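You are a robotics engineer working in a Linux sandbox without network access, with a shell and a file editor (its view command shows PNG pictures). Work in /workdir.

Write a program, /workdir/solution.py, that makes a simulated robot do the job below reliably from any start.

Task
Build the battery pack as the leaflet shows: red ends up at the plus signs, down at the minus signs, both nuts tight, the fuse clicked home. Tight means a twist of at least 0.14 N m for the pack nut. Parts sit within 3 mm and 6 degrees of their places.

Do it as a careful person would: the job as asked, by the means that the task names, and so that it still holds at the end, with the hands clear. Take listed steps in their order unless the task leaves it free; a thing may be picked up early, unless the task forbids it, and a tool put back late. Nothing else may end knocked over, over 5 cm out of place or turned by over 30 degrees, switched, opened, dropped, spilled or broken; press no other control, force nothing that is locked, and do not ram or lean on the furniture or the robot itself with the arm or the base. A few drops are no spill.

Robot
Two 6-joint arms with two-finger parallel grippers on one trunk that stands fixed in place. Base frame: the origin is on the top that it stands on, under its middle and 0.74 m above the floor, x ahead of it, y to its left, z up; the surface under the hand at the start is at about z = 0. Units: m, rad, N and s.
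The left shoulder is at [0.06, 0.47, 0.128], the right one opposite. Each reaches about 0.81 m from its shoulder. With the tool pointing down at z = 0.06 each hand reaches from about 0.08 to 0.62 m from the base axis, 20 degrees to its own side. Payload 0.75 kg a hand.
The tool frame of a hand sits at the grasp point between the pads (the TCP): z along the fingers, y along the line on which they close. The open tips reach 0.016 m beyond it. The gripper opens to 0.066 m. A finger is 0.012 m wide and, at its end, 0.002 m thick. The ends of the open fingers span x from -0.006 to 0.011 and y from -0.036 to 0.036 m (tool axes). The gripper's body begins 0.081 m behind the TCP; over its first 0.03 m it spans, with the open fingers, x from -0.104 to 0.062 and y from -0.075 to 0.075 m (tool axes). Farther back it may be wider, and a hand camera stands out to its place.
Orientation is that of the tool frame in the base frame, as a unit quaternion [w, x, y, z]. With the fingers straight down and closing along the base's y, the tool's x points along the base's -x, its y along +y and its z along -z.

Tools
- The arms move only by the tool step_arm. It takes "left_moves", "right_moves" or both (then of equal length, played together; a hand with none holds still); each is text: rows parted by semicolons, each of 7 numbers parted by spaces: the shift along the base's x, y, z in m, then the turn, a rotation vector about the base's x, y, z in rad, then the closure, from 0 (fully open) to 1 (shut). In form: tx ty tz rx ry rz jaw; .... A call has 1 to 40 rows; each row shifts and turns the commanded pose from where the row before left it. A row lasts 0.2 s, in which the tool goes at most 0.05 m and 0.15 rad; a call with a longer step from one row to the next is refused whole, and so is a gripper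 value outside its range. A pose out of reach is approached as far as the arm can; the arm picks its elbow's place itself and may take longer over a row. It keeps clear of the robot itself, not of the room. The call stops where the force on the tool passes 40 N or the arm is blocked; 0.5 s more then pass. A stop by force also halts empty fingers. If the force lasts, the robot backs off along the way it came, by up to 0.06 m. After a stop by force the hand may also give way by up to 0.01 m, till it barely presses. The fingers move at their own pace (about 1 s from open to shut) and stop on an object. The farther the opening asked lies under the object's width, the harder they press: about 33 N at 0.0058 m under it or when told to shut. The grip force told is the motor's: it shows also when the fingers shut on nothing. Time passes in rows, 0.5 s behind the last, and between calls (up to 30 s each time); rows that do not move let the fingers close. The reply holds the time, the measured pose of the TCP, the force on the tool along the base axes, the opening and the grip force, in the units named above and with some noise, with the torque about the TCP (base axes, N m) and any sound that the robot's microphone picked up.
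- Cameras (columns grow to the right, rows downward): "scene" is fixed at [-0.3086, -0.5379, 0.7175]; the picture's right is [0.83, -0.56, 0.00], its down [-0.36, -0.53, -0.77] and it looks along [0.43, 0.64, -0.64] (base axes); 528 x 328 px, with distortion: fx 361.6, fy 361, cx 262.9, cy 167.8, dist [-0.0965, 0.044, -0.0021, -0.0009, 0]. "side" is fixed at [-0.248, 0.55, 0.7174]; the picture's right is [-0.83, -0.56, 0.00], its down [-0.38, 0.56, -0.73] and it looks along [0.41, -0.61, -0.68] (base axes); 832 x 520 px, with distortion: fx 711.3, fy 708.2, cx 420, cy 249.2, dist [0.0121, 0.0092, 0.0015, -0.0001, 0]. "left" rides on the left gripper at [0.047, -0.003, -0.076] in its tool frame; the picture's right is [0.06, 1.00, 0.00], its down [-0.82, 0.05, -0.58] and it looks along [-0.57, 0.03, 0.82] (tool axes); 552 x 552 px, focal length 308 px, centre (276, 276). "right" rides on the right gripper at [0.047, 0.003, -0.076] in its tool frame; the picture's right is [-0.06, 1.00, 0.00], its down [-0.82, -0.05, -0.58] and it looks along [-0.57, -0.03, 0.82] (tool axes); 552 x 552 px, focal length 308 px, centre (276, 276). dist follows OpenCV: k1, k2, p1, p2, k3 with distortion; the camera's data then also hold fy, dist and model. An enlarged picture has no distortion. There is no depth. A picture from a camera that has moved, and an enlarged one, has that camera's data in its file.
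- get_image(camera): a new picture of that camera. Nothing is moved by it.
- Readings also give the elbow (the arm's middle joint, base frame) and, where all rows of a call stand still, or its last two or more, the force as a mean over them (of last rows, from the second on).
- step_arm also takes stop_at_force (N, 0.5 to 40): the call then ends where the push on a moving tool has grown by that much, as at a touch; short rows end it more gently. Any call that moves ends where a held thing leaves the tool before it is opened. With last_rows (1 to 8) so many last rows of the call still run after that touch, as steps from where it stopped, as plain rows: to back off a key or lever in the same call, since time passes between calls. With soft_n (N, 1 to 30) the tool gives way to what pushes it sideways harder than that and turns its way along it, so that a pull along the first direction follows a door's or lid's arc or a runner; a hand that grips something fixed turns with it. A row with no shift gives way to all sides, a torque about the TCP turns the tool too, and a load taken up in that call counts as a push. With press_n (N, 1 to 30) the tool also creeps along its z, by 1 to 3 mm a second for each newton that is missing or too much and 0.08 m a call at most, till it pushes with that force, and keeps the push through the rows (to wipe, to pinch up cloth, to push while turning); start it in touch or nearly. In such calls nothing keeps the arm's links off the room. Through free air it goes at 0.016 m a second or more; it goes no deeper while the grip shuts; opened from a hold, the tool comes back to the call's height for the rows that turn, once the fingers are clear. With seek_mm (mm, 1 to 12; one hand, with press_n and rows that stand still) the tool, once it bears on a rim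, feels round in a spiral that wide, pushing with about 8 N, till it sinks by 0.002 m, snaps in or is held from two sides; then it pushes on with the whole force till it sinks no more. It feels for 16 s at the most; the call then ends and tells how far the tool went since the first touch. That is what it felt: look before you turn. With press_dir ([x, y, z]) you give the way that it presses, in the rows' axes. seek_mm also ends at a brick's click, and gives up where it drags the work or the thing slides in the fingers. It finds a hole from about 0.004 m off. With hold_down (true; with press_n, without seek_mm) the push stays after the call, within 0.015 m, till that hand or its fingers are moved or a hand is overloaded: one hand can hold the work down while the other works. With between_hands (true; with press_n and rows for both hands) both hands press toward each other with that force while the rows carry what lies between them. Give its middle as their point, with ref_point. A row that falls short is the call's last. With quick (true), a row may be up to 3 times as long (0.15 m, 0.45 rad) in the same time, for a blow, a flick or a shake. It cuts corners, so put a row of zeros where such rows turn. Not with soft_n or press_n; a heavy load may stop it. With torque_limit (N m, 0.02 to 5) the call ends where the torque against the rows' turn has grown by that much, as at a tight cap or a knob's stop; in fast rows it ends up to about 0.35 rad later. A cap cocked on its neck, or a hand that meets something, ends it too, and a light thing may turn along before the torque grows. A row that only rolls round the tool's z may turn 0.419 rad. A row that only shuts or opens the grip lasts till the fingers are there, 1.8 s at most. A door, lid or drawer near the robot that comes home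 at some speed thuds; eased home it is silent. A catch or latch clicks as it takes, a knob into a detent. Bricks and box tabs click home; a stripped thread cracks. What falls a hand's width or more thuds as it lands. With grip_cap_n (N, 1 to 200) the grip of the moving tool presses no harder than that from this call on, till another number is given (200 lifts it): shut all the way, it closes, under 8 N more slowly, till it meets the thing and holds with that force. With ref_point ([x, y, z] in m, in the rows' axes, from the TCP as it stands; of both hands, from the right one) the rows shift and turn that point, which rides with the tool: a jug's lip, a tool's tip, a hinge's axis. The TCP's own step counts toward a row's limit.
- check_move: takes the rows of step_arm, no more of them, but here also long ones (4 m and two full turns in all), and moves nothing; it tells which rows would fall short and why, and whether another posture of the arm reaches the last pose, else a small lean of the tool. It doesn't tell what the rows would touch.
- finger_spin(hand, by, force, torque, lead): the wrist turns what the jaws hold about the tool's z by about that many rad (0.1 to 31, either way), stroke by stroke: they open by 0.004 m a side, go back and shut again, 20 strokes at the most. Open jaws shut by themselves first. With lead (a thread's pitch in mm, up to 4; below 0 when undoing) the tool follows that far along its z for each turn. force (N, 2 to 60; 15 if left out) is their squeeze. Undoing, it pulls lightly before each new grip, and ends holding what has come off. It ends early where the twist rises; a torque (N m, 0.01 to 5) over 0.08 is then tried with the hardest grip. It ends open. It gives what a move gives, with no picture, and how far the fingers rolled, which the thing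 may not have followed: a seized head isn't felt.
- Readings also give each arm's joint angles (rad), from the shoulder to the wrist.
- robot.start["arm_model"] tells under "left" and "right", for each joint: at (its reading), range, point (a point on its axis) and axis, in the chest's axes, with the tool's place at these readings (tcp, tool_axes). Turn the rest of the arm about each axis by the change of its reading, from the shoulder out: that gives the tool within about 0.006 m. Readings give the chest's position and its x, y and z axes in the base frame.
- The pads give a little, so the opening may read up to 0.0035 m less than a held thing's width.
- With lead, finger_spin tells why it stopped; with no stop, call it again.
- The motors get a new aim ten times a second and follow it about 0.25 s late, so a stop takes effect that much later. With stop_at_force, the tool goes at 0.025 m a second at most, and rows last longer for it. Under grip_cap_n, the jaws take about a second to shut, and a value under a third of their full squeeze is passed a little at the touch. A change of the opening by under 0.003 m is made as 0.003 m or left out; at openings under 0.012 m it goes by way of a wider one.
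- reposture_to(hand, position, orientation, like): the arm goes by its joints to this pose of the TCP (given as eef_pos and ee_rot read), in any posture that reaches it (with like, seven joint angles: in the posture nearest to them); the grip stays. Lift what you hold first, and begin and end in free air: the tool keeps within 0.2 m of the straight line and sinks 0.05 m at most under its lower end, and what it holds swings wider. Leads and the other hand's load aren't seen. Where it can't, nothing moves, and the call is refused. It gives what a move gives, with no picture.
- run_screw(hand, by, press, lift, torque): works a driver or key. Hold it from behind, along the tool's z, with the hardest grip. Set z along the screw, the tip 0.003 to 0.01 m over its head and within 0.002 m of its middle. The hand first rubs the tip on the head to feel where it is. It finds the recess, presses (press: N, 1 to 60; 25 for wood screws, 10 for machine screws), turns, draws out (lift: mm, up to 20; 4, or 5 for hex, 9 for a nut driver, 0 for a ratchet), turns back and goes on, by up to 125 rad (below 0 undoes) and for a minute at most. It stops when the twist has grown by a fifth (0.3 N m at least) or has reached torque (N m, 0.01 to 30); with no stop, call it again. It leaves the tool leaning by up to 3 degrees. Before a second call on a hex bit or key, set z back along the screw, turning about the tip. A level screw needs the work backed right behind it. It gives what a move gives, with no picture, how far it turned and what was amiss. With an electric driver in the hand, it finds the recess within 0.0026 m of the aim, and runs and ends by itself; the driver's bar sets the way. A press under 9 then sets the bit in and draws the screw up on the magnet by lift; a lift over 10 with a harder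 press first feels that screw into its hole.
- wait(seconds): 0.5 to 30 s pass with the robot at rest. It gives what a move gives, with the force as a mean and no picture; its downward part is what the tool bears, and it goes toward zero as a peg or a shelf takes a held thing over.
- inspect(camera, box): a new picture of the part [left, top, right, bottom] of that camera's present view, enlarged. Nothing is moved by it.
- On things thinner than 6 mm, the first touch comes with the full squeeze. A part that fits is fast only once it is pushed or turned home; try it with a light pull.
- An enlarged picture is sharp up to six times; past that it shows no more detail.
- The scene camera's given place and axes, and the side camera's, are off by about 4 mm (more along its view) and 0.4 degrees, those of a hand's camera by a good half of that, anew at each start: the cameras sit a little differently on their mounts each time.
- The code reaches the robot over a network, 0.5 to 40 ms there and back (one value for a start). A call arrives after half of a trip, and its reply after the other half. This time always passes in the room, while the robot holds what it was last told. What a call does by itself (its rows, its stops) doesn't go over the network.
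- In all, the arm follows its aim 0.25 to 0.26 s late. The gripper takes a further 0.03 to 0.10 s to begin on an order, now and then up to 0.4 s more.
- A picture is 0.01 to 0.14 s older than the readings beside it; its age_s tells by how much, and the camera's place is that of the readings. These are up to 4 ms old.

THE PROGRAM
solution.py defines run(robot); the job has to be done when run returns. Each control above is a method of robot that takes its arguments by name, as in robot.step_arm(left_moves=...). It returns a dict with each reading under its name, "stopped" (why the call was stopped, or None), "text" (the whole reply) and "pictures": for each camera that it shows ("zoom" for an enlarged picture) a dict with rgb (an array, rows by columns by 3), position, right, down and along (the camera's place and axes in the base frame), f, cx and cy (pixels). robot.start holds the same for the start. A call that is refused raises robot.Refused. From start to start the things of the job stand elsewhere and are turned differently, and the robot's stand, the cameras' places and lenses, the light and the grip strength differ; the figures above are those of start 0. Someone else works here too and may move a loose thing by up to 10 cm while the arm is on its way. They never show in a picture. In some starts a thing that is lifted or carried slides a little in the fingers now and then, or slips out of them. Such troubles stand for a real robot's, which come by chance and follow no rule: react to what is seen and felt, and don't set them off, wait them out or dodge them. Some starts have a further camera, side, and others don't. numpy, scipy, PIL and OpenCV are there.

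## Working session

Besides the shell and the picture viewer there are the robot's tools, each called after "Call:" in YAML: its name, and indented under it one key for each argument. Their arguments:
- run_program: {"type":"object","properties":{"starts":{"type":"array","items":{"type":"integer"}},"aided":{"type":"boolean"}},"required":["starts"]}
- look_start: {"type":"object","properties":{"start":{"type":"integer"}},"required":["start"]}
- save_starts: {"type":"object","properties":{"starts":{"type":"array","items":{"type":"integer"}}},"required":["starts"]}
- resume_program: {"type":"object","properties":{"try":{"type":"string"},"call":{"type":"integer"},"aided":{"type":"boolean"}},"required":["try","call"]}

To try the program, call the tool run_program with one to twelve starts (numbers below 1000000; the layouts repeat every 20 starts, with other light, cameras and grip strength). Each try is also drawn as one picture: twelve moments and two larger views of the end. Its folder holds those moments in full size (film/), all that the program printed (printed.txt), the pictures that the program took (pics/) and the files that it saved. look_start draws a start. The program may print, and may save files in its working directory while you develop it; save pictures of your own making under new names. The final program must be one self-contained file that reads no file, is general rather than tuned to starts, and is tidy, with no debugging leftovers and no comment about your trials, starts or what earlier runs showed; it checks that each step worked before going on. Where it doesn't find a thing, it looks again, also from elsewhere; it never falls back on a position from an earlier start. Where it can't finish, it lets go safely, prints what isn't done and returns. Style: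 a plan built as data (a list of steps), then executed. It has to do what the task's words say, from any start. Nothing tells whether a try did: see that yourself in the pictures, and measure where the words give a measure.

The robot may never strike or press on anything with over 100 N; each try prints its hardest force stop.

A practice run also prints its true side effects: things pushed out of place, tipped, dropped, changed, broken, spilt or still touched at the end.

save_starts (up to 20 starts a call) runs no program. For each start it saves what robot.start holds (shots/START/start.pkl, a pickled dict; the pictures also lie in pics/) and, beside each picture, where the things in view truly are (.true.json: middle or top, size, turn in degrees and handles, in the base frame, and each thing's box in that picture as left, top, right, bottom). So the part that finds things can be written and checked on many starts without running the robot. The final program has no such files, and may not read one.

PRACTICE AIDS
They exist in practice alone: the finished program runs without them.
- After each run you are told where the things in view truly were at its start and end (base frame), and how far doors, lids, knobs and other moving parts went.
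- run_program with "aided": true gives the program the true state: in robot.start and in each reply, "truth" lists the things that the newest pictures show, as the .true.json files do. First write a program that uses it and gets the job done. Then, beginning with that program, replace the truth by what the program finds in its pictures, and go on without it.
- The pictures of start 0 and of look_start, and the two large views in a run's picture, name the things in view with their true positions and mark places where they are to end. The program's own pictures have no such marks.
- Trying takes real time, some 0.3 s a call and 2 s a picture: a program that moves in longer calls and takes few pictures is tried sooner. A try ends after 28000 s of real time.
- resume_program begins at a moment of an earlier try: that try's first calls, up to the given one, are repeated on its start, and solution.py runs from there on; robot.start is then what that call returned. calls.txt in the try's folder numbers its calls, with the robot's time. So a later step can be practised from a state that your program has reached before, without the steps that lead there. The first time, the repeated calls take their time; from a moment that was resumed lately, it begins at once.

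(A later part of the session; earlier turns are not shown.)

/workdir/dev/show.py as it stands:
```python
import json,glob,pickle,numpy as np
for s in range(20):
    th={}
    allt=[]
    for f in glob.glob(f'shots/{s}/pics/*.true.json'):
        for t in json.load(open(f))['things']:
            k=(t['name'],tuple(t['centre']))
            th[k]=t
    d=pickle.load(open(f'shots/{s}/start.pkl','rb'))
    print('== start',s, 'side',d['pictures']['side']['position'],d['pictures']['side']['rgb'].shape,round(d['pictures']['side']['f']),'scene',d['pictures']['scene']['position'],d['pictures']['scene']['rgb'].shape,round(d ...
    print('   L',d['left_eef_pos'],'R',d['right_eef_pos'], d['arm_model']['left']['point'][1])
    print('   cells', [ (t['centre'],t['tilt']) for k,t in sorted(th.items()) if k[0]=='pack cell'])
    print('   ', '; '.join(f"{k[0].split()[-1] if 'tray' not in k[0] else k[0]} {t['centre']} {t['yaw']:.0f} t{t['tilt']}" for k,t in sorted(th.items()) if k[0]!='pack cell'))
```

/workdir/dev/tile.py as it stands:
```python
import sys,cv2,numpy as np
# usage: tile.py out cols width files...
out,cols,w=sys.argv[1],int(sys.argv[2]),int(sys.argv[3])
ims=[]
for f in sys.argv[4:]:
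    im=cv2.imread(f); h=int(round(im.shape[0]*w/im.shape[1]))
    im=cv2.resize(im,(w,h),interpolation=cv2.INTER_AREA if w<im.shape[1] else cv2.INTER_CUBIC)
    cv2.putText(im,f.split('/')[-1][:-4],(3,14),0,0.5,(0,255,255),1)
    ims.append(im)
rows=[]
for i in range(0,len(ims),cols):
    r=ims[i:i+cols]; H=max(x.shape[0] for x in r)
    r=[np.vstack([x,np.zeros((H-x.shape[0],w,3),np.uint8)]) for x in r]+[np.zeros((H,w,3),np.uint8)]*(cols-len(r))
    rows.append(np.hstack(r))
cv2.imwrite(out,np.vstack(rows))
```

View /workdir/start0/pics/000_side.png

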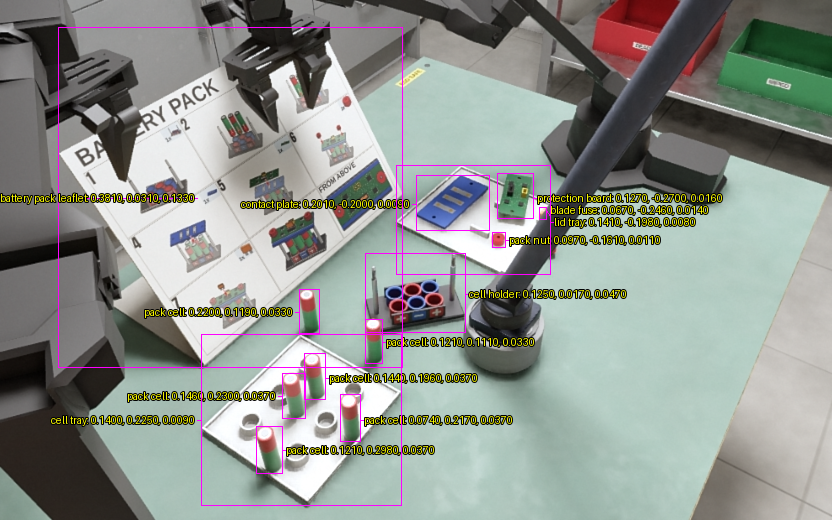

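```bash
cd /workdir && python dev/show.py | cut -c1-420; ls runs/007_start12/pics runs/007_start6/pics | tr '\n' ' '; cat shots/0/pics/000_side.true.json | head -c 2500; cat dev/t4.py dev/t5.py dev/e2.py dev/e3.py
```

```text
== start 0 side [-0.248   0.55    0.7174] (520, 832, 3) 711 scene [-0.3086 -0.5379  0.7175] (328, 528, 3) 362 (552, 552, 3) 308.4
   L [0.3059, 0.2858, 0.311] R [0.3533, -0.0291, 0.2158] [0.06, 0.47, 0.0]
   cells [([0.074, 0.217, 0.037], 0), ([0.121, 0.111, 0.033], 0), ([0.121, 0.298, 0.037], 0), ([0.144, 0.196, 0.037], 0), ([0.146, 0.23, 0.037], 0), ([0.22, 0.119, 0.033], 0)]
    leaflet [0.381, 0.031, 0.133] -91 t0; fuse [0.067, -0.246, 0.014] -92 t0; holder [0.125, 0.017, 0.047] -132 t0; cell tray [0.14, 0.225, 0.009] -90 t0; plate [0.201, -0.2, 0.009] -92 t0; lid tray [0.141, -0.198, 0.008] -92 t0; nut [0.028, -0.187, 0.009] 70 t30; nut [0.097, -0.161, 0.011] -79 t0; board [0.127, -0.27, 0.016] 112 t8
== start 1 side [ 0.8379 -0.116   0.6601] (520, 832, 3) 676 scene [-0.244  -0.5362  0.6602] (328, 528, 3) 407 (552, 552, 3) 308.4
   L [0.3018, 0.1868, 0.2861] R [0.353, -0.0298, 0.2151] [0.06, 0.47, 0.0]
   cells [([0.173, 0.266, 0.037], 0), ([0.205, 0.304, 0.037], 0), ([0.242, 0.212, 0.037], 0), ([0.275, 0.255, 0.037], 0), ([0.282, 0.16, 0.033], 0), ([0.309, 0.204, 0.037], 0)]
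    leaflet [0.482, 0.161, 0.133] -95 t0; fuse [0.168, -0.19, 0.014] -90 t0; holder [0.23, 0.066, 0.047] 171 t0; cell tray [0.24, 0.254, 0.009] -89 t0; plate [0.3, -0.14, 0.009] -90 t0; lid tray [0.24, -0.14, 0.008] -90 t0; nut [0.168, -0.135, 0.011] -90 t0; nut [0.188, -0.073, 0.011] -52 t0; board [0.285, -0.206, 0.018] 17 t10
== start 2 side [-0.2045  0.5745  0.6871] (520, 832, 3) 694 scene [-0.3375 -0.5503  0.6805] (328, 528, 3) 407 (552, 552, 3) 308.4
   L [0.3254, 0.2641, 0.2917] R [0.338, -0.1051, 0.2166] [0.06, 0.47, 0.0]
   cells [([0.102, 0.179, 0.037], 0), ([0.103, 0.239, 0.037], 0), ([0.133, 0.278, 0.037], 0), ([0.176, 0.278, 0.037], 0), ([0.201, 0.11, 0.033], 0), ([0.224, 0.145, 0.037], 0)]
    leaflet [0.427, 0.024, 0.133] -93 t0; fuse [0.118, -0.24, 0.014] -90 t0; holder [0.198, -0.002, 0.047] 127 t0; cell tray [0.17, 0.205, 0.009] -90 t0; plate [0.25, -0.19, 0.009] -90 t0; lid tray [0.19, -0.19, 0.008] -90 t0; nut [0.118, -0.185, 0.011] -90 t0; nut [0.16, -0.14, 0.011] 171 t0; board [0.205, -0.284, 0.013] 110 t7
== start 3 side [-0.2958  0.5803  0.6481] (520, 832, 3) 721 scene [-0.3103 -0.671   1.0347] (328, 528, 3) 407 (552, 552, 3) 308.4
   L [0.3375, 0.2482, 0.2737] R [0.3528, -0.0324, 0.2151] [0.06, 0.47, 0.0]
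   cells [([0.126, 0.254, 0.037], 0), ([0.175, 0.301, 0.033], 0), ([0.188, 0.244, 0.037], 0), ([0.232, 0.15, 0.037], 0), ([0.271, 0.181, 0.037], 0), ([0.28, 0.252, 0.033], 0)]
    leaflet [0.426, -0.009, 0.133] -86 t0; fuse [0.118, -0.24, 0.014] -90 t0; holder [0.188, -0.011, 0.047] 102 t0; cell tray [0.198, 0.208, 0.009] -75 t0; plate [0.25, -0.19, 0.009] -90 t0; lid tray [0.19, -0.19, 0.008] -90 t0; nut [0.106, -0.113, 0.011] -166 t0; nut [0.132, -0.172, 0.011] 73 t0; board [0.153, -0.157, 0.021] -15 t2
== start 4 side [-0.5138 -0.7188  1.3709] (520, 832, 3) 721 scene [-0.1951 -0.3428  0.8056] (328, 528, 3) 329 (552, 552, 3) 308.4
   L [0.4003, 0.3118, 0.2572] R [0.3436, -0.0854, 0.2163] [0.06, 0.47, 0.0]
   cells [([0.181, 0.192, 0.037], 0), ([0.239, 0.216, 0.037], 0), ([0.246, 0.157, 0.033], 0), ([0.288, 0.347, 0.033], 0), ([0.303, 0.232, 0.037], 0), ([0.316, 0.288, 0.037], 0)]
    leaflet [0.481, 0.142, 0.133] -92 t0; fuse [0.159, -0.195, 0.014] -94 t0; holder [0.257, 0.055, 0.047] 136 t0; cell tray [0.246, 0.253, 0.009] -95 t0; plate [0.294, -0.154, 0.009] -94 t0; lid tray [0.234, -0.15, 0.008] -94 t0; nut [0.124, -0.041, 0.007] 53 t0; nut [0.146, -0.141, 0.011] -117 t0; board [0.218, -0.09, 0.018] -28 t7
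== start 5 side [ 0.8054 -0.2401  0.6745] (520, 832, 3) 656 scene [-0.2624  0.4908  0.6746] (328, 528, 3) 407 (552, 552, 3) 308.4
   L [0.3527, 0.2254, 0.2177] R [0.3485, -0.0595, 0.2159] [0.06, 0.47, 0.0]
   cells [([0.232, 0.161, 0.033], 0), ([0.278, 0.239, 0.037], 0), ([0.29, 0.197, 0.037], 0), ([0.293, 0.298, 0.037], 0), ([0.325, 0.205, 0.037], 0), ([0.348, 0.159, 0.033], 0)]
    leaflet [0.529, 0.126, 0.133] -90 t0; fuse [0.218, -0.19, 0.014] -90 t0; holder [0.285, 0.049, 0.047] 178 t0; cell tray [0.29, 0.255, 0.009] -90 t0; plate [0.35, -0.14, 0.009] -90 t0; lid tray [0.29, -0.14, 0.008] -90 t0; nut [0.202, -0.164, 0.011] 173 t0; nut [0.225, -0.063, 0.011] -131 t0; board [0.307, -0.205, 0.017] -115 t5
== start 6 side [ 0.8539 -0.1907  0.5903] (520, 832, 3) 712 scene [-0.3217 -0.5271  0.5904] (328, 528, 3) 407 (552, 552, 3) 308.4
   L [0.3038, 0.2884, 0.2857] R [0.3489, -0.0613, 0.2151] [0.06, 0.47, 0.0]
   cells [([0.205, 0.255, 0.037], 0), ([0.205, 0.305, 0.037], 0), ([0.241, 0.207, 0.037], 0), ([0.3, 0.255, 0.037], 0), ([0.304, 0.322, 0.037], 0), ([0.306, 0.209, 0.037], 0)]
    leaflet [0.482, 0.123, 0.133] -93 t0; fuse [0.168, -0.19, 0.014] -90 t0; holder [0.231, 0.053, 0.047] -35 t0; cell tray [0.24, 0.255, 0.009] -90 t0; plate [0.3, -0.14, 0.009] -90 t0; lid tray [0.24, -0.14, 0.008] -90 t0; nut [0.188, -0.126, 0.011] 78 t0; nut [0.236, -0.159, 0.011] -169 t0; board [0.28, -0.227, 0.014] -162 t10
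== start 7 side [ 0.7902 -0.2956  0.6975] (520, 832, 3) 574 scene [-0.2705 -0.8364  0.8697] (328, 528, 3) 407 (552, 552, 3) 308.4
   L [0.3026, 0.29, 0.3134] R [0.2903, 0.0034, 0.2156] [0.06, 0.47, 0.0]
   cells [([0.2, 0.2, 0.033], 0), ([0.2, 0.335, 0.033], 0), ([0.234, 0.161, 0.033], 0), ([0.291, 0.205, 0.037], 0), ([0.292, 0.241, 0.037], 0), ([0.345, 0.321, 0.037], 0)]
    leaflet [0.535, 0.09, 0.133] -86 t0; fuse [0.218, -0.19, 0.014] -90 t0; holder [0.275, 0.062, 0.047] 171 t0; cell tray [0.29, 0.255, 0.009] -90 t0; plate [0.35, -0.14, 0.009] -90 t0; lid tray [0.29, -0.14, 0.008] -90 t0; nut [0.176, -0.125, 0.009] -89 t27; nut [0.246, -0.068, 0.011] 34 t0; board [0.341, -0.229, 0.014] -103 t8
== start 8 side [-0.0924  0.5213  0.7914] (520, 832, 3) 622 scene [-0.291  -0.3914  0.7914] (328, 528, 3) 358 (552, 552, 3) 308.4
   L [0.3246, 0.2637, 0.2181] R [0.2873, -0.0417, 0.2428] [0.06, 0.47, 0.0]
   cells [([0.115, 0.197, 0.037], 0), ([0.125, 0.265, 0.037], 0), ([0.176, 0.197, 0.037], 0), ([0.187, 0.138, 0.037], 0), ([0.212, 0.251, 0.037], 0), ([0.238, 0.164, 0.037], 0)]
    leaflet [0.443, -0.023, 0.133] -93 t0; fuse [0.135, -0.272, 0.014] -75 t0; holder [0.155, -0.018, 0.047] -6 t0; cell tray [0.181, 0.198, 0.009] -85 t0; plate [0.25, -0.191, 0.009] -75 t0; lid tray [0.192, -0.206, 0.008] -75 t0; nut [0.109, -0.171, 0.011] -75 t0; nut [0.121, -0.219, 0.011] -75 t0; board [0.245, -0.18, 0.018] 17 t0
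== start 9 side [-0.2966 -0.4426  0.569 ] (520, 832, 3) 721 scene [-0.2979  0.5601  0.5691] (328, 528, 3) 407 (552, 552, 3) 308.4
   L [0.3028, 0.1847, 0.3007] R [0.3458, -0.076, 0.2156] [0.06, 0.47, 0.0]
   cells [([0.272, 0.24, 0.037], 0), ([0.29, 0.201, 0.037], 0), ([0.296, 0.301, 0.037], 0), ([0.323, 0.159, 0.033], 0), ([0.349, 0.309, 0.037], 0), ([0.357, 0.222, 0.037], 0)]
    leaflet [0.537, 0.002, 0.133] -89 t0; fuse [0.218, -0.19, 0.014] -90 t0; holder [0.276, 0.05, 0.047] 88 t0; cell tray [0.29, 0.255, 0.009] -90 t0; plate [0.35, -0.14, 0.009] -90 t0; lid tray [0.29, -0.14, 0.008] -90 t0; nut [0.201, -0.083, 0.011] -171 t0; nut [0.218, -0.135, 0.011] -90 t0; board [0.356, -0.081, 0.018] 168 t0
== start 10 side [-0.276  -0.8266  1.382 ] (520, 832, 3) 721 scene [ 0.7736 -0.0716  0.8065] (328, 528, 3) 362 (552, 552, 3) 308.4
   L [0.2908, 0.2031, 0.2804] R [0.3502, -0.0549, 0.2155] [0.06, 0.47, 0.0]
   cells [([0.253, 0.27, 0.037], 0), ([0.256, 0.215, 0.037], 0), ([0.325, 0.25, 0.037], 0), ([0.329, 0.14, 0.037], 0), ([0.367, 0.282, 0.037], 0), ([0.389, 0.208, 0.037], 0)]
    leaflet [0.588, -0.016, 0.133] -93 t0; fuse [0.277, -0.248, 0.014] -84 t0; holder [0.303, 0.008, 0.047] 145 t0; cell tray [0.324, 0.212, 0.009] -86 t0; plate [0.404, -0.184, 0.009] -84 t0; lid tray [0.344, -0.191, 0.008] -84 t0; nut [0.224, -0.146, 0.008] 0 t28; nut [0.229, -0.195, 0.007] -126 t0; board [0.316, -0.155, 0.02] -49 t0
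== start 11 side [ 0.8687 -0.7495  0.8203] (520, 832, 3) 721 scene [-0.3113 -0.5192  0.6031] (328, 528, 3) 407 (552, 552, 3) 308.4
   L [0.3257, 0.1402, 0.2541] R [0.3193, -0.154, 0.2171] [0.06, 0.47, 0.0]
   cells [([0.223, 0.134, 0.037], 0), ([0.247, 0.177, 0.037], 0), ([0.255, 0.105, 0.037], 0), ([0.306, 0.196, 0.037], 0), ([0.345, 0.227, 0.037], 0), ([0.381, 0.182, 0.033], 0)]
    leaflet [0.527, -0.021, 0.133] -92 t0; fuse [0.215, -0.276, 0.014] -93 t0; holder [0.292, -0.016, 0.047] 15 t0; cell tray [0.29, 0.155, 0.009] -90 t0; plate [0.341, -0.252, 0.009] 90 t0; lid tray [0.289, -0.23, 0.008] -93 t0; nut [0.197, -0.228, 0.011] 14 t0; nut [0.219, -0.17, 0.012] -93 t12; board [0.199, -0.157, 0.018] -177 t12
== start 12 side [-0.1001  0.0123  0.9372] (520, 832, 3) 721 scene [-0.242   0.5252  0.6355] (328, 528, 3) 407 (552, 552, 3) 308.4
   L [0.2813, 0.2158, 0.306] R [0.3445, -0.0805, 0.2158] [0.06, 0.47, 0.0]
   cells [([0.233, 0.259, 0.037], 0), ([0.281, 0.254, 0.037], 0), ([0.292, 0.194, 0.037], 0), ([0.316, 0.236, 0.037], 0), ([0.379, 0.223, 0.033], 0), ([0.395, 0.283, 0.033], 0)]
    leaflet [0.546, 0.054, 0.133] -91 t0; fuse [0.22, -0.245, 0.014] -87 t0; holder [0.251, 0.017, 0.047] 121 t0; cell tray [0.29, 0.205, 0.009] -90 t0; plate [0.349, -0.188, 0.009] -87 t0; lid tray [0.289, -0.191, 0.008] -87 t0; nut [0.195, -0.119, 0.011] 162 t8; nut [0.217, -0.19, 0.011] -87 t0; board [0.281, -0.134, 0.018] 142 t6
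== start 13 side [0.8346 0.0745 0.7044] (520, 832, 3) 721 scene [-0.2273 -0.3778  0.7109] (328, 528, 3) 390 (552, 552, 3) 308.4
   L [0.2953, 0.1965, 0.3006] R [0.3468, -0.0734, 0.2164] [0.06, 0.47, 0.0]
   cells [([0.234, 0.297, 0.037], 0), ([0.263, 0.204, 0.037], 0), ([0.285, 0.27, 0.037], 0), ([0.297, 0.317, 0.037], 0), ([0.342, 0.324, 0.037], 0), ([0.365, 0.193, 0.037], 0)]
    leaflet [0.541, 0.09, 0.133] -87 t0; fuse [0.217, -0.189, 0.014] -91 t0; holder [0.323, 0.061, 0.047] 8 t0; cell tray [0.299, 0.253, 0.009] -92 t0; plate [0.35, -0.141, 0.009] -91 t0; lid tray [0.29, -0.14, 0.008] -91 t0; nut [0.217, -0.06, 0.011] 105 t9; nut [0.218, -0.134, 0.011] -91 t0; board [0.299, -0.067, 0.016] -161 t9
== start 14 side [-0.3256 -0.5081  0.4907] (520, 832, 3) 721 scene [ 0.7449 -0.059   0.7355] (328, 528, 3) 382 (552, 552, 3) 308.4
   L [0.2722, 0.2271, 0.3258] R [0.2888, -0.0242, 0.2153] [0.06, 0.47, 0.0]
   cells [([0.15, 0.298, 0.033], 0), ([0.173, 0.207, 0.037], 0), ([0.218, 0.351, 0.033], 0), ([0.24, 0.235, 0.037], 0), ([0.306, 0.238, 0.037], 0), ([0.308, 0.193, 0.037], 0)]
    leaflet [0.486, 0.184, 0.133] -89 t0; fuse [0.168, -0.19, 0.014] -90 t0; holder [0.226, 0.084, 0.047] -127 t0; cell tray [0.24, 0.255, 0.009] -90 t0; plate [0.289, -0.128, 0.009] -100 t0; lid tray [0.24, -0.14, 0.008] -90 t0; nut [0.168, -0.135, 0.011] -90 t0; nut [0.168, -0.085, 0.011] -90 t1; board [0.161, -0.059, 0.016] -18 t18
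== start 15 side [-0.2331 -0.2617  0.8501] (520, 832, 3) 552 scene [-0.1884  0.4496  0.8501] (328, 528, 3) 379 (552, 552, 3) 308.4
   L [0.2846, 0.3071, 0.3398] R [0.2899, -0.0017, 0.215] [0.06, 0.47, 0.0]
   cells [([0.149, 0.265, 0.033], 0), ([0.203, 0.351, 0.033], 0), ([0.259, 0.274, 0.037], 0), ([0.303, 0.283, 0.037], 0), ([0.326, 0.35, 0.033], 0), ([0.353, 0.194, 0.009], 90)]
    leaflet [0.48, -0.005, 0.133] -92 t0; fuse [0.165, -0.203, 0.014] -92 t0; holder [0.272, 0.021, 0.047] 77 t0; cell tray [0.24, 0.255, 0.009] -90 t0; plate [0.299, -0.158, 0.009] -92 t0; lid tray [0.239, -0.155, 0.008] -92 t0; nut [0.151, -0.142, 0.011] -32 t0; nut [0.167, -0.097, 0.012] -93 t13; board [0.129, -0.1, 0.015] 40 t13
== start 16 side [-0.0786  0.4088  0.8703] (520, 832, 3) 672 scene [-0.144  -0.4021  0.862 ] (328, 528, 3) 307 (552, 552, 3) 308.4
   L [0.3662, 0.2025, 0.2168] R [0.3446, -0.0802, 0.2156] [0.06, 0.47, 0.0]
   cells [([0.149, 0.137, 0.033], 0), ([0.224, 0.229, 0.037], 0), ([0.261, 0.222, 0.037], 0), ([0.264, 0.133, 0.037], 0), ([0.275, 0.255, 0.037], 0), ([0.365, 0.262, 0.009], 90)]
    leaflet [0.495, 0.094, 0.133] -91 t0; fuse [0.171, -0.263, 0.014] -87 t0; holder [0.238, -0.002, 0.047] 115 t0; cell tray [0.24, 0.205, 0.009] -90 t0; plate [0.3, -0.205, 0.009] -87 t0; lid tray [0.24, -0.209, 0.008] -87 t0; nut [0.165, -0.158, 0.011] -87 t0; nut [0.201, -0.21, 0.011] -81 t0; board [0.267, -0.243, 0.019] 109 t3
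== start 17 side [-0.2396  0.5946  0.606 ] (520, 832, 3) 709 scene [-0.2581 -0.6162  0.606 ] (328, 528, 3) 407 (552, 552, 3) 308.4
   L [0.3276, 0.1349, 0.2162] R [0.3388, -0.103, 0.2164] [0.06, 0.47, 0.0]
   cells [([0.149, 0.292, 0.033], 0), ([0.15, 0.187, 0.033], 0), ([0.18, 0.14, 0.037], 0), ([0.204, 0.228, 0.037], 0), ([0.275, 0.205, 0.037], 0), ([0.327, 0.112, 0.033], 0)]
    leaflet [0.485, 0.097, 0.133] -87 t0; fuse [0.168, -0.24, 0.014] -90 t0; holder [0.213, 0.014, 0.047] -18 t0; cell tray [0.24, 0.205, 0.009] -90 t0; plate [0.3, -0.19, 0.009] -90 t0; lid tray [0.24, -0.19, 0.008] -90 t0; nut [0.121, -0.189, 0.007] 50 t0; nut [0.168, -0.135, 0.011] -90 t0; board [0.258, -0.29, 0.012] 23 t10
== start 18 side [-0.2705 -0.3314  0.7458] (520, 832, 3) 670 scene [-0.2262  0.4713  0.7459] (328, 528, 3) 407 (552, 552, 3) 308.4
   L [0.2699, 0.2301, 0.317] R [0.3505, -0.0567, 0.2401] [0.06, 0.47, 0.0]
   cells [([0.187, 0.217, 0.037], 0), ([0.195, 0.16, 0.033], 0), ([0.234, 0.183, 0.037], 0), ([0.266, 0.286, 0.037], 0), ([0.275, 0.205, 0.037], 0), ([0.329, 0.166, 0.033], 0)]
    leaflet [0.482, 0.038, 0.133] -92 t0; fuse [0.168, -0.19, 0.014] -90 t0; holder [0.222, 0.046, 0.047] 179 t0; cell tray [0.24, 0.255, 0.009] -90 t0; plate [0.3, -0.14, 0.009] -90 t0; lid tray [0.24, -0.14, 0.008] -90 t0; nut [0.168, -0.085, 0.011] -90 t0; board [0.179, -0.113, 0.021] 36 t1
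== start 19 side [-0.029  -0.4947  0.8441] (520, 832, 3) 601 scene [-0.1585  0.2665  0.8442] (328, 528, 3) 407 (552, 552, 3) 308.4
   L [0.3433, 0.0881, 0.2161] R [0.402, -0.2846, 0.2175] [0.06, 0.47, 0.0]
   cells [([0.18, 0.125, 0.037], 0), ([0.181, 0.085, 0.037], 0), ([0.238, 0.095, 0.037], 0), ([0.243, 0.204, 0.037], 0), ([0.244, 0.135, 0.037], 0), ([0.311, 0.166, 0.037], 0)]
    leaflet [0.491, 0.005, 0.133] -86 t0; fuse [0.168, -0.29, 0.014] -90 t0; holder [0.251, -0.065, 0.047] 19 t0; cell tray [0.244, 0.16, 0.009] -87 t0; plate [0.3, -0.24, 0.009] -90 t0; lid tray [0.24, -0.24, 0.008] -90 t0; nut [0.192, -0.189, 0.011] 60 t0; nut [0.202, -0.252, 0.011] 149 t0; board [0.269, -0.292, 0.018] 76 t7
runs/007_start12/pics: 000_left.json 000_left.png 000_right.json 000_right.png 000_scene.json 000_scene.png 000_side.json 000_side.png 006_right.json 006_right.png 008_right.json 008_right.png 010_right.json 010_right.png 012_right.json 012_right.png 014_right.json 014_right.png 015_zoom.json 015_zoom.png 021_right.json 021_right.png 023_right.json 023_right.png 026_right.json 026_right.png 028_right.json 028_right.png 030_right.json 030_right.png 033_right.json 033_right.png 034_zoom.json 034_zoom.png 036_right.json 036_right.png 037_zoom.json 037_zoom.png 040_right.json 040_right.png 041_zoom.json 041_zoom.png 043_right.json 043_right.png 044_zoom.json 044_zoom.png 046_right.json 046_right.png 047_zoom.json 047_zoom.png 049_right.json 049_right.png 050_zoom.json 050_zoom.png 053_right.json 053_right.png 054_zoom.json 054_zoom.png 056_right.json 056_right.png 057_zoom.json 057_zoom.png 059_right.json 059_right.png 060_zoom.json 060_zoom.png 062_right.json 062_right.png 063_zoom.json 063_zoom.png 065_right.json 065_right.png 066_zoom.json 066_zoom.png 068_right.json 068_right.png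 069_zoom.json 069_zoom.png 072_right.json 072_right.png 073_zoom.json 073_zoom.png 075_right.json 075_right.png 076_zoom.json 076_zoom.png 078_right.json 078_right.png 079_zoom.json 079_zoom.png 085_left.json 085_left.png 086_side.json 086_side.png 088_left.json 088_left.png 089_side.json 089_side.png 091_left.json 091_left.png 092_side.json 092_side.png 095_left.json 095_left.png 096_side.json 096_side.png  runs/007_start6/pics: 000_left.json 000_left.png 000_right.json 000_right.png 000_scene.json 000_scene.png 000_side.json 000_side.png {"time_s": 0.0, "things": [{"name": "cell holder", "centre": [0.125, 0.017, 0.047], "size": [0.124, 0.06, 0.094], "yaw": -132.0, "tilt": 0, "foot_top_z": [0.0, 0.094], "box": [365, 253, 465, 332]}, {"name": "pack cell", "centre": [0.144, 0.196, 0.037], "size": [0.018, 0.018, 0.065], "yaw": 167.0, "tilt": 0, "foot_top_z": [0.004, 0.069], "box": [304, 353, 325, 399]}, {"name": "pack cell", "centre": [0.074, 0.217, 0.037], "size": [0.018, 0.018, 0.065], "yaw": -170.0, "tilt": 0, "foot_top_z": [0.004, 0.069], "box": [340, 394, 360, 441]}, {"name": "pack cell", "centre": [0.121, 0.298, 0.037], "size": [0.018, 0.018, 0.065], "yaw": -2.0, "tilt": 0, "foot_top_z": [0.004, 0.069], "box": [256, 426, 282, 473]}, {"name": "pack cell", "centre": [0.146, 0.23, 0.037], "size": [0.018, 0.018, 0.065], "yaw": 6.0, "tilt": 0, "foot_top_z": [0.004, 0.069], "box": [282, 373, 305, 418]}, {"name": "pack cell", "centre": [0.22, 0.119, 0.033], "size": [0.018, 0.018, 0.065], "yaw": 121.0, "tilt": 0, "foot_top_z": [0.0, 0.065], "box": [299, 289, 319, 333]}, {"name": "pack cell", "centre": [0.121, 0.111, 0.033], "size": [0.018, 0.018, 0.065], "yaw": -79.0, "tilt": 0, "foot_top_z": [0.0, 0.065], "box": [365, 319, 382, 363]}, {"name": "contact plate", "centre": [0.201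, -0.2, 0.009], "size": [0.124, 0.054, 0.01], "yaw": -92.0, "tilt": 0, "foot_top_z": [0.004, 0.014], "box": [416, 175, 489, 230]}, {"name": "protection board", "centre": [0.127, -0.27, 0.016], "size": [0.124, 0.042, 0.013], "yaw": 112.0, "tilt": 8, "foot_top_z": [0.001, 0.031], "box": [497, 173, 533, 218]}, {"name": "blade fuse", "centre": [0.067, -0.246, 0.014], "size": [0.019, 0.005, 0.02], "yaw": -92.0, "tilt": 0, "foot_top_z": [0.004, 0.024], "box": [539, 207, 546, 219]}, {"name": "pack nut", "centre": [0.097, -0.161, 0.011], "size": [0.02, 0.02, 0.013], "yaw": -79.0, "tilt": 0, "foot_top_z": [0.004, 0.017], "box": [492, 232, 505, 247]}, {"name": "pack nut", "centre": [0.028, -0.187, 0.009], "size": [0.02, 0.02, 0.013], "yaw": 70.0, "tilt": 30, "foot_top_z": [-0.004, 0.021]}, {"name": "battery pack leaflet", "centre": [0.381, 0.031, 0.133], "size": [0.42, 0.193, 0.265], "yaw": -91.0, "tilt": 0, "foot_top_z": [0.0, 0.265], "box": [58, 27, 402, 367]}, {"name": "lid tray", "centre": [0.141, -0.198, 0.008], "size": [0.18, 0.21, 0.016], "yaw": -92.0, "tilt": 0, "foot_top_z": [0.0, 0.016], "box": [396, 165, 550, 274]}, {"name": "cell tray", "centre": [0.14, 0.225, 0.009], "size": [0.17, 0.16, 0.018], "yaw": -90.0, "tilt": 0,from t1 import *
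from kin import Kin,IDX,quat2R
d.update(b0=0.5,b1=4.8,ro=12.1,ri=9.3,zi=24.6,zs=72,rp=3.4)
S=holder(d); out={}
for run,T0 in [('006_start16',flat(0.238,-0.002,0.001,115*DEG)),('006_start57',flat(0.213,0.014,0.001,-18*DEG))]:
  L=pickle.load(open(f'../runs/{run}/log.pkl','rb'))['log']; res=[]
  for l in L:
    if l['name']!='get_image': continue
    h=l['args']['camera']; p=decode(l['reply']['pictures'][h]); v=View(p,campose(p))
    T=snap(v,S,T0,0.03,np.radians([-3,0,3])); F=fit([v],S,T,[.03]*3+[.1]*3,reaches=(6,6,4,4,3,2,2))
    C=T0@inv(F.pose)@v.camera; st=l['state']
    TCP=pose(st[h+'_eef_pos'],quat2R(st[h+'_ee_rot'])); M=inv(TCP)@v.camera
    res.append(dict(h=h,tag=l['tag'],cam=v.camera,F=F.pose,info=F.information,share=F.share,st=st,M=M,T0=T0))
    if run=='006_start57' and (l['tag']!='stair' or len(res)%2): print(h,l['tag'],round(F.share,2),F.count,((C@inv(M))[:3,3]-TCP[:3,3])*1e3,np.degrees(rotvec(C[:3,:3]@v.camera[:3,:3].T)),np.degrees(st[h+'_joint angles'])[IDX].round(1))
  out[run]=res
  for h in('left','right'):
    Ms=[r['M'] for r in res if r['h']==h]; print(h,np.mean([m[:3,3] for m in Ms],0)*1e3,np.mean([rotvec(m[:3,:3]) for m in Ms],0).round(4).tolist(),np.degrees(np.std([rotvec(m[:3,:3]) for m in Ms],0)))
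pickle.dump(out,open('r4.pkl','wb'))
from dv import *
M=nudge(np.array([0.047,0.003,-0.076,-0.46907,-0.49763,1.57467]))
def tri(obs):
    A=np.zeros((3,3));b=np.zeros(3)
    for sg,w,(u,v) in obs:
        d=unit(M[:3,:3]@[(u-276)/308.4,(v-276)/308.4,1]); o=M[:3,3]-[0,sg*w/2,0]
        Q=np.eye(3)-np.outer(d,d); A+=Q;b+=Q@o
    return np.linalg.solve(A,b)*1e3
a=lambda u,v:(u/1.5,v/1.5); c=lambda u,v:((u-828)/1.5,v/1.5)
W=[.0659,.0461,.0259,.013]
for n,sg,pts in [('A',-1,[(171.5,215),a(303,320),c(1178,317),(806-552,211)]),('B',-1,[(179,241),a(312,359),c(1184,357),None]),('C',-1,[(20,297),a(122,442),c(1045,438),(738-552,290)]),
 ('D',-1,[(153,263),a(280,393),c(1161,390),(797-552,258)]),('E',-1,[(56,514),a(166,771),c(1078,769),(752-552,512)]),('G',-1,[None,a(40,435),c(987,430),(710-552,284)]),('H',-1,[None,None,c(900,565),(666-552,372)]),('I',-1,[None,None,c(915,632),(675-552,419)]),
 ('A',1,[(381,203),a(522,307),c(1302,309),(848-552,207)]),('B',1,[(376,232),a(518,349),c(1300,350),None]),('C',1,[(532,272),a(695,413),c(1421,418),(901-552,281)]),('E',1,[(516,504),a(685,760),c(1424,760),(913-552,507)]),('F',1,[(526,533),a(695,803),c(1430,805),(921-552,539)])]:
    print(n,sg,tri([(sg,w,p) for w,p in zip(W,pts) if p]))
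def run(robot):
    d=JD(robot); d.init(); t0=time.time()
    H=np.array(truth(robot.start,'cell holder')[0]['centre']); H[2]=0
    d.jmove({'right':d.path('right',np.array([0.25,-0.2,0.16]),down(0.5))},'go')
    d.jmove({'left':d.path('left',H+[0,0.0,0.15],down(-0.5))},'go')
    for sg,n in ((1,14),(-1,22),(1,18)):
        for i in range(n):
            d.jmove({h:[d.qc[h]+sg*np.radians(0.15)*np.array([.5,1,-1,1,1,1])] for h in d.k},'stair')
            if i%2: d.pic('left','stair')
    rng=np.random.default_rng(1)
    q0=dict(d.qc)
    for i in range(24):
        d.jmove({h:[q0[h]+np.radians(rng.uniform(-1.6,1.6,6))*[.6,1,1,1,1,1]] for h in d.k},'rand')
        if i%2: d.pic('left','rand')
        if i%6==5:
            d.jmove({h:[d.qc[h]] for h in d.k},'hold'); d.jmove({h:[d.qc[h]]*10 for h in d.k},'hold10')
    print('real',time.time()-t0,len(d.log))
    d.jmove({'right':d.path('right',np.array([0.2,-0.3,0.25]),down(0))},'go')
    for h,sg in (('left',1),('right',-1)):
        for (off,yaw,pit) in [((0,.12,.16),-1.57,0),((0,.16,.25),-1.57,0),((-.05,.1,.3),-.8,0),((0,0.1,.16),-1.57,-.4),((0,.16,.14),-1.57,-.8),((0,.2,.16),-1.57,-1.2),((0,.1,.2),-1.57,-.6),((0,.1,.15),-.5,0),((0,.1,.15),0.5,0),((-.05,.08,.15),0.5,0),((-.1,.1,.15),-1,0),((0.05,.12,.17),-2,0),((0,.0,.15),-1.57,0),((0,.0,.15),0,0)]:
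            qs=d.path(h,H+np.array(off)*[1,sg,1],down(yaw*sg,pit)); d.jmove({h:qs+qs[-1:]},'go'); d.pic(h,'wide')
        d.jmove({h:d.path(h,np.array([0.2,0.3*sg,0.25]),down(0))},'go')
    print('real',time.time()-t0,len(d.log))
    d.save()
def run(robot):
    d=JD(robot); d.init(); t0=time.time(); np.set_printoptions(precision=1,suppress=True,linewidth=200)
    H=np.array(truth(robot.start,'cell holder')[0]['centre']); H[2]=0
    def go(h,p,R,tag='go'):
        qs=d.path(h,np.array(p),R); d.jmove({h:qs+qs[-1:]},tag)
    if robot.start['left_eef_pos'][1]>0.22:   # start 6: jitter tests
        go('right',[0.25,-0.2,0.16],down(0.5)); go('left',H+[0,0.0,0.15],down(-0.5))
        def both(rows,**k):
            t=';'.join(' '.join(f'{x:.7f}' for x in r)+' 0' for r in rows)
            d.call('step_arm','j',left_moves=t,right_moves=t,**k)
            return np.r_[np.concatenate([np.r_[np.array(d.last[h+'_eef_pos'])*1e3,np.degrees(logR(d.pose(h)[1]@down(0).T))] for h in('left','right')])]
        def test(name,seqs,n,**k):
            o=[]
            for i in range(n):
                for s in seqs: r=both(s,**k)
                o.append(r)
            o=np.array(o); print(name); print((o-o[0]).T[[0,1,2,3,4,6,7,8]],'std',np.round(o[1:].std(0),2).tolist())
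        Z=[0]*6
        test('zero',[[Z]],6)
        test('tiny',[[[1e-5,0,0,0,0,0]]],10)
        test('0.3mm updown',[[[0,0,3e-4,0,0,0],[0,0,-3e-4,0,0,0]]],10)
        test('10mm updown',[[[0,0,.01,0,0,0],Z,[0,0,-.01,0,0,0]]],10)
        test('10mm updown hold',[[[0,0,.01,0,0,0],Z,[0,0,-.01,0,0,0],Z,Z]],10)
        test('20mm updown slow',[[[0,0,.02,0,0,0],Z]+[[0,0,-.002,0,0,0]]*10],8)
        test('circle',[[[.01,0,0,0,0,0],[0,.01,0,0,0,0],[-.01,0,0,0,0,0],[0,-.01,0,0,0,0]]],10)
    else:
        go('left',[0.2,0.3,0.25],down(0))
        go('right',[0.1,-0.25,0.12],down(3.1-1.57)); go('right',[0.05,-0.22,0.1],down(2.6))
        for j in(0,.3,.6,.8,1): d.grip('right',j); d.pic('right','fingers'); 
        d.zoom('right',[200,150,352,302],'fingers'); d.grip('right',0)
        go('right',[0.2,-0.2,0.15],down(1)); 
        for n in('contact plate','protection board','blade fuse','pack nut'):
            c=np.array(truth(robot.start,n)[0]['centre'])
            for yaw,pit,z in((0,0,.05),(1.3,0,.05),(2.2,0,.06),(-1.0,0,.05),(1.57,-.7,.05)):
                R=down(yaw,pit); go('right',c-R[:,2]*z,R); p=d.pic('right',n)
                if n in('blade fuse','pack nut','protection board'):
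                    u=np.clip(proj(p,c),100,452); d.zoom('right',[*(u-100),*(u+100)],n)
        # look at the right gripper with the left camera
        go('right',[0.22,-0.04,0.17],down(0)); go('left',[0.22,0.2,0.2],down(-1.57,-1.0)); go('left',[0.22,0.12,0.2],down(-1.57,-1.0))
        for yaw in(0,1.57,-1.57,0.8):
            go('right',[0.22,-0.04,0.17],down(yaw)); d.pic('left','grip'); d.pic('side','grip')
    print('real',time.time()-t0,len(d.log))
    d.save()
```

```bash
cd /workdir && python dev/tile.py dev/t.png 3 620 runs/007_start12/pics/{021,023,026,028,030,033}_right.png && python dev/tile.py dev/t2.png 4 480 runs/007_start12/pics/{034,037,041,044,047,050,054,057,060,063,066,069}_zoom.png
```

```text
(no output)
```

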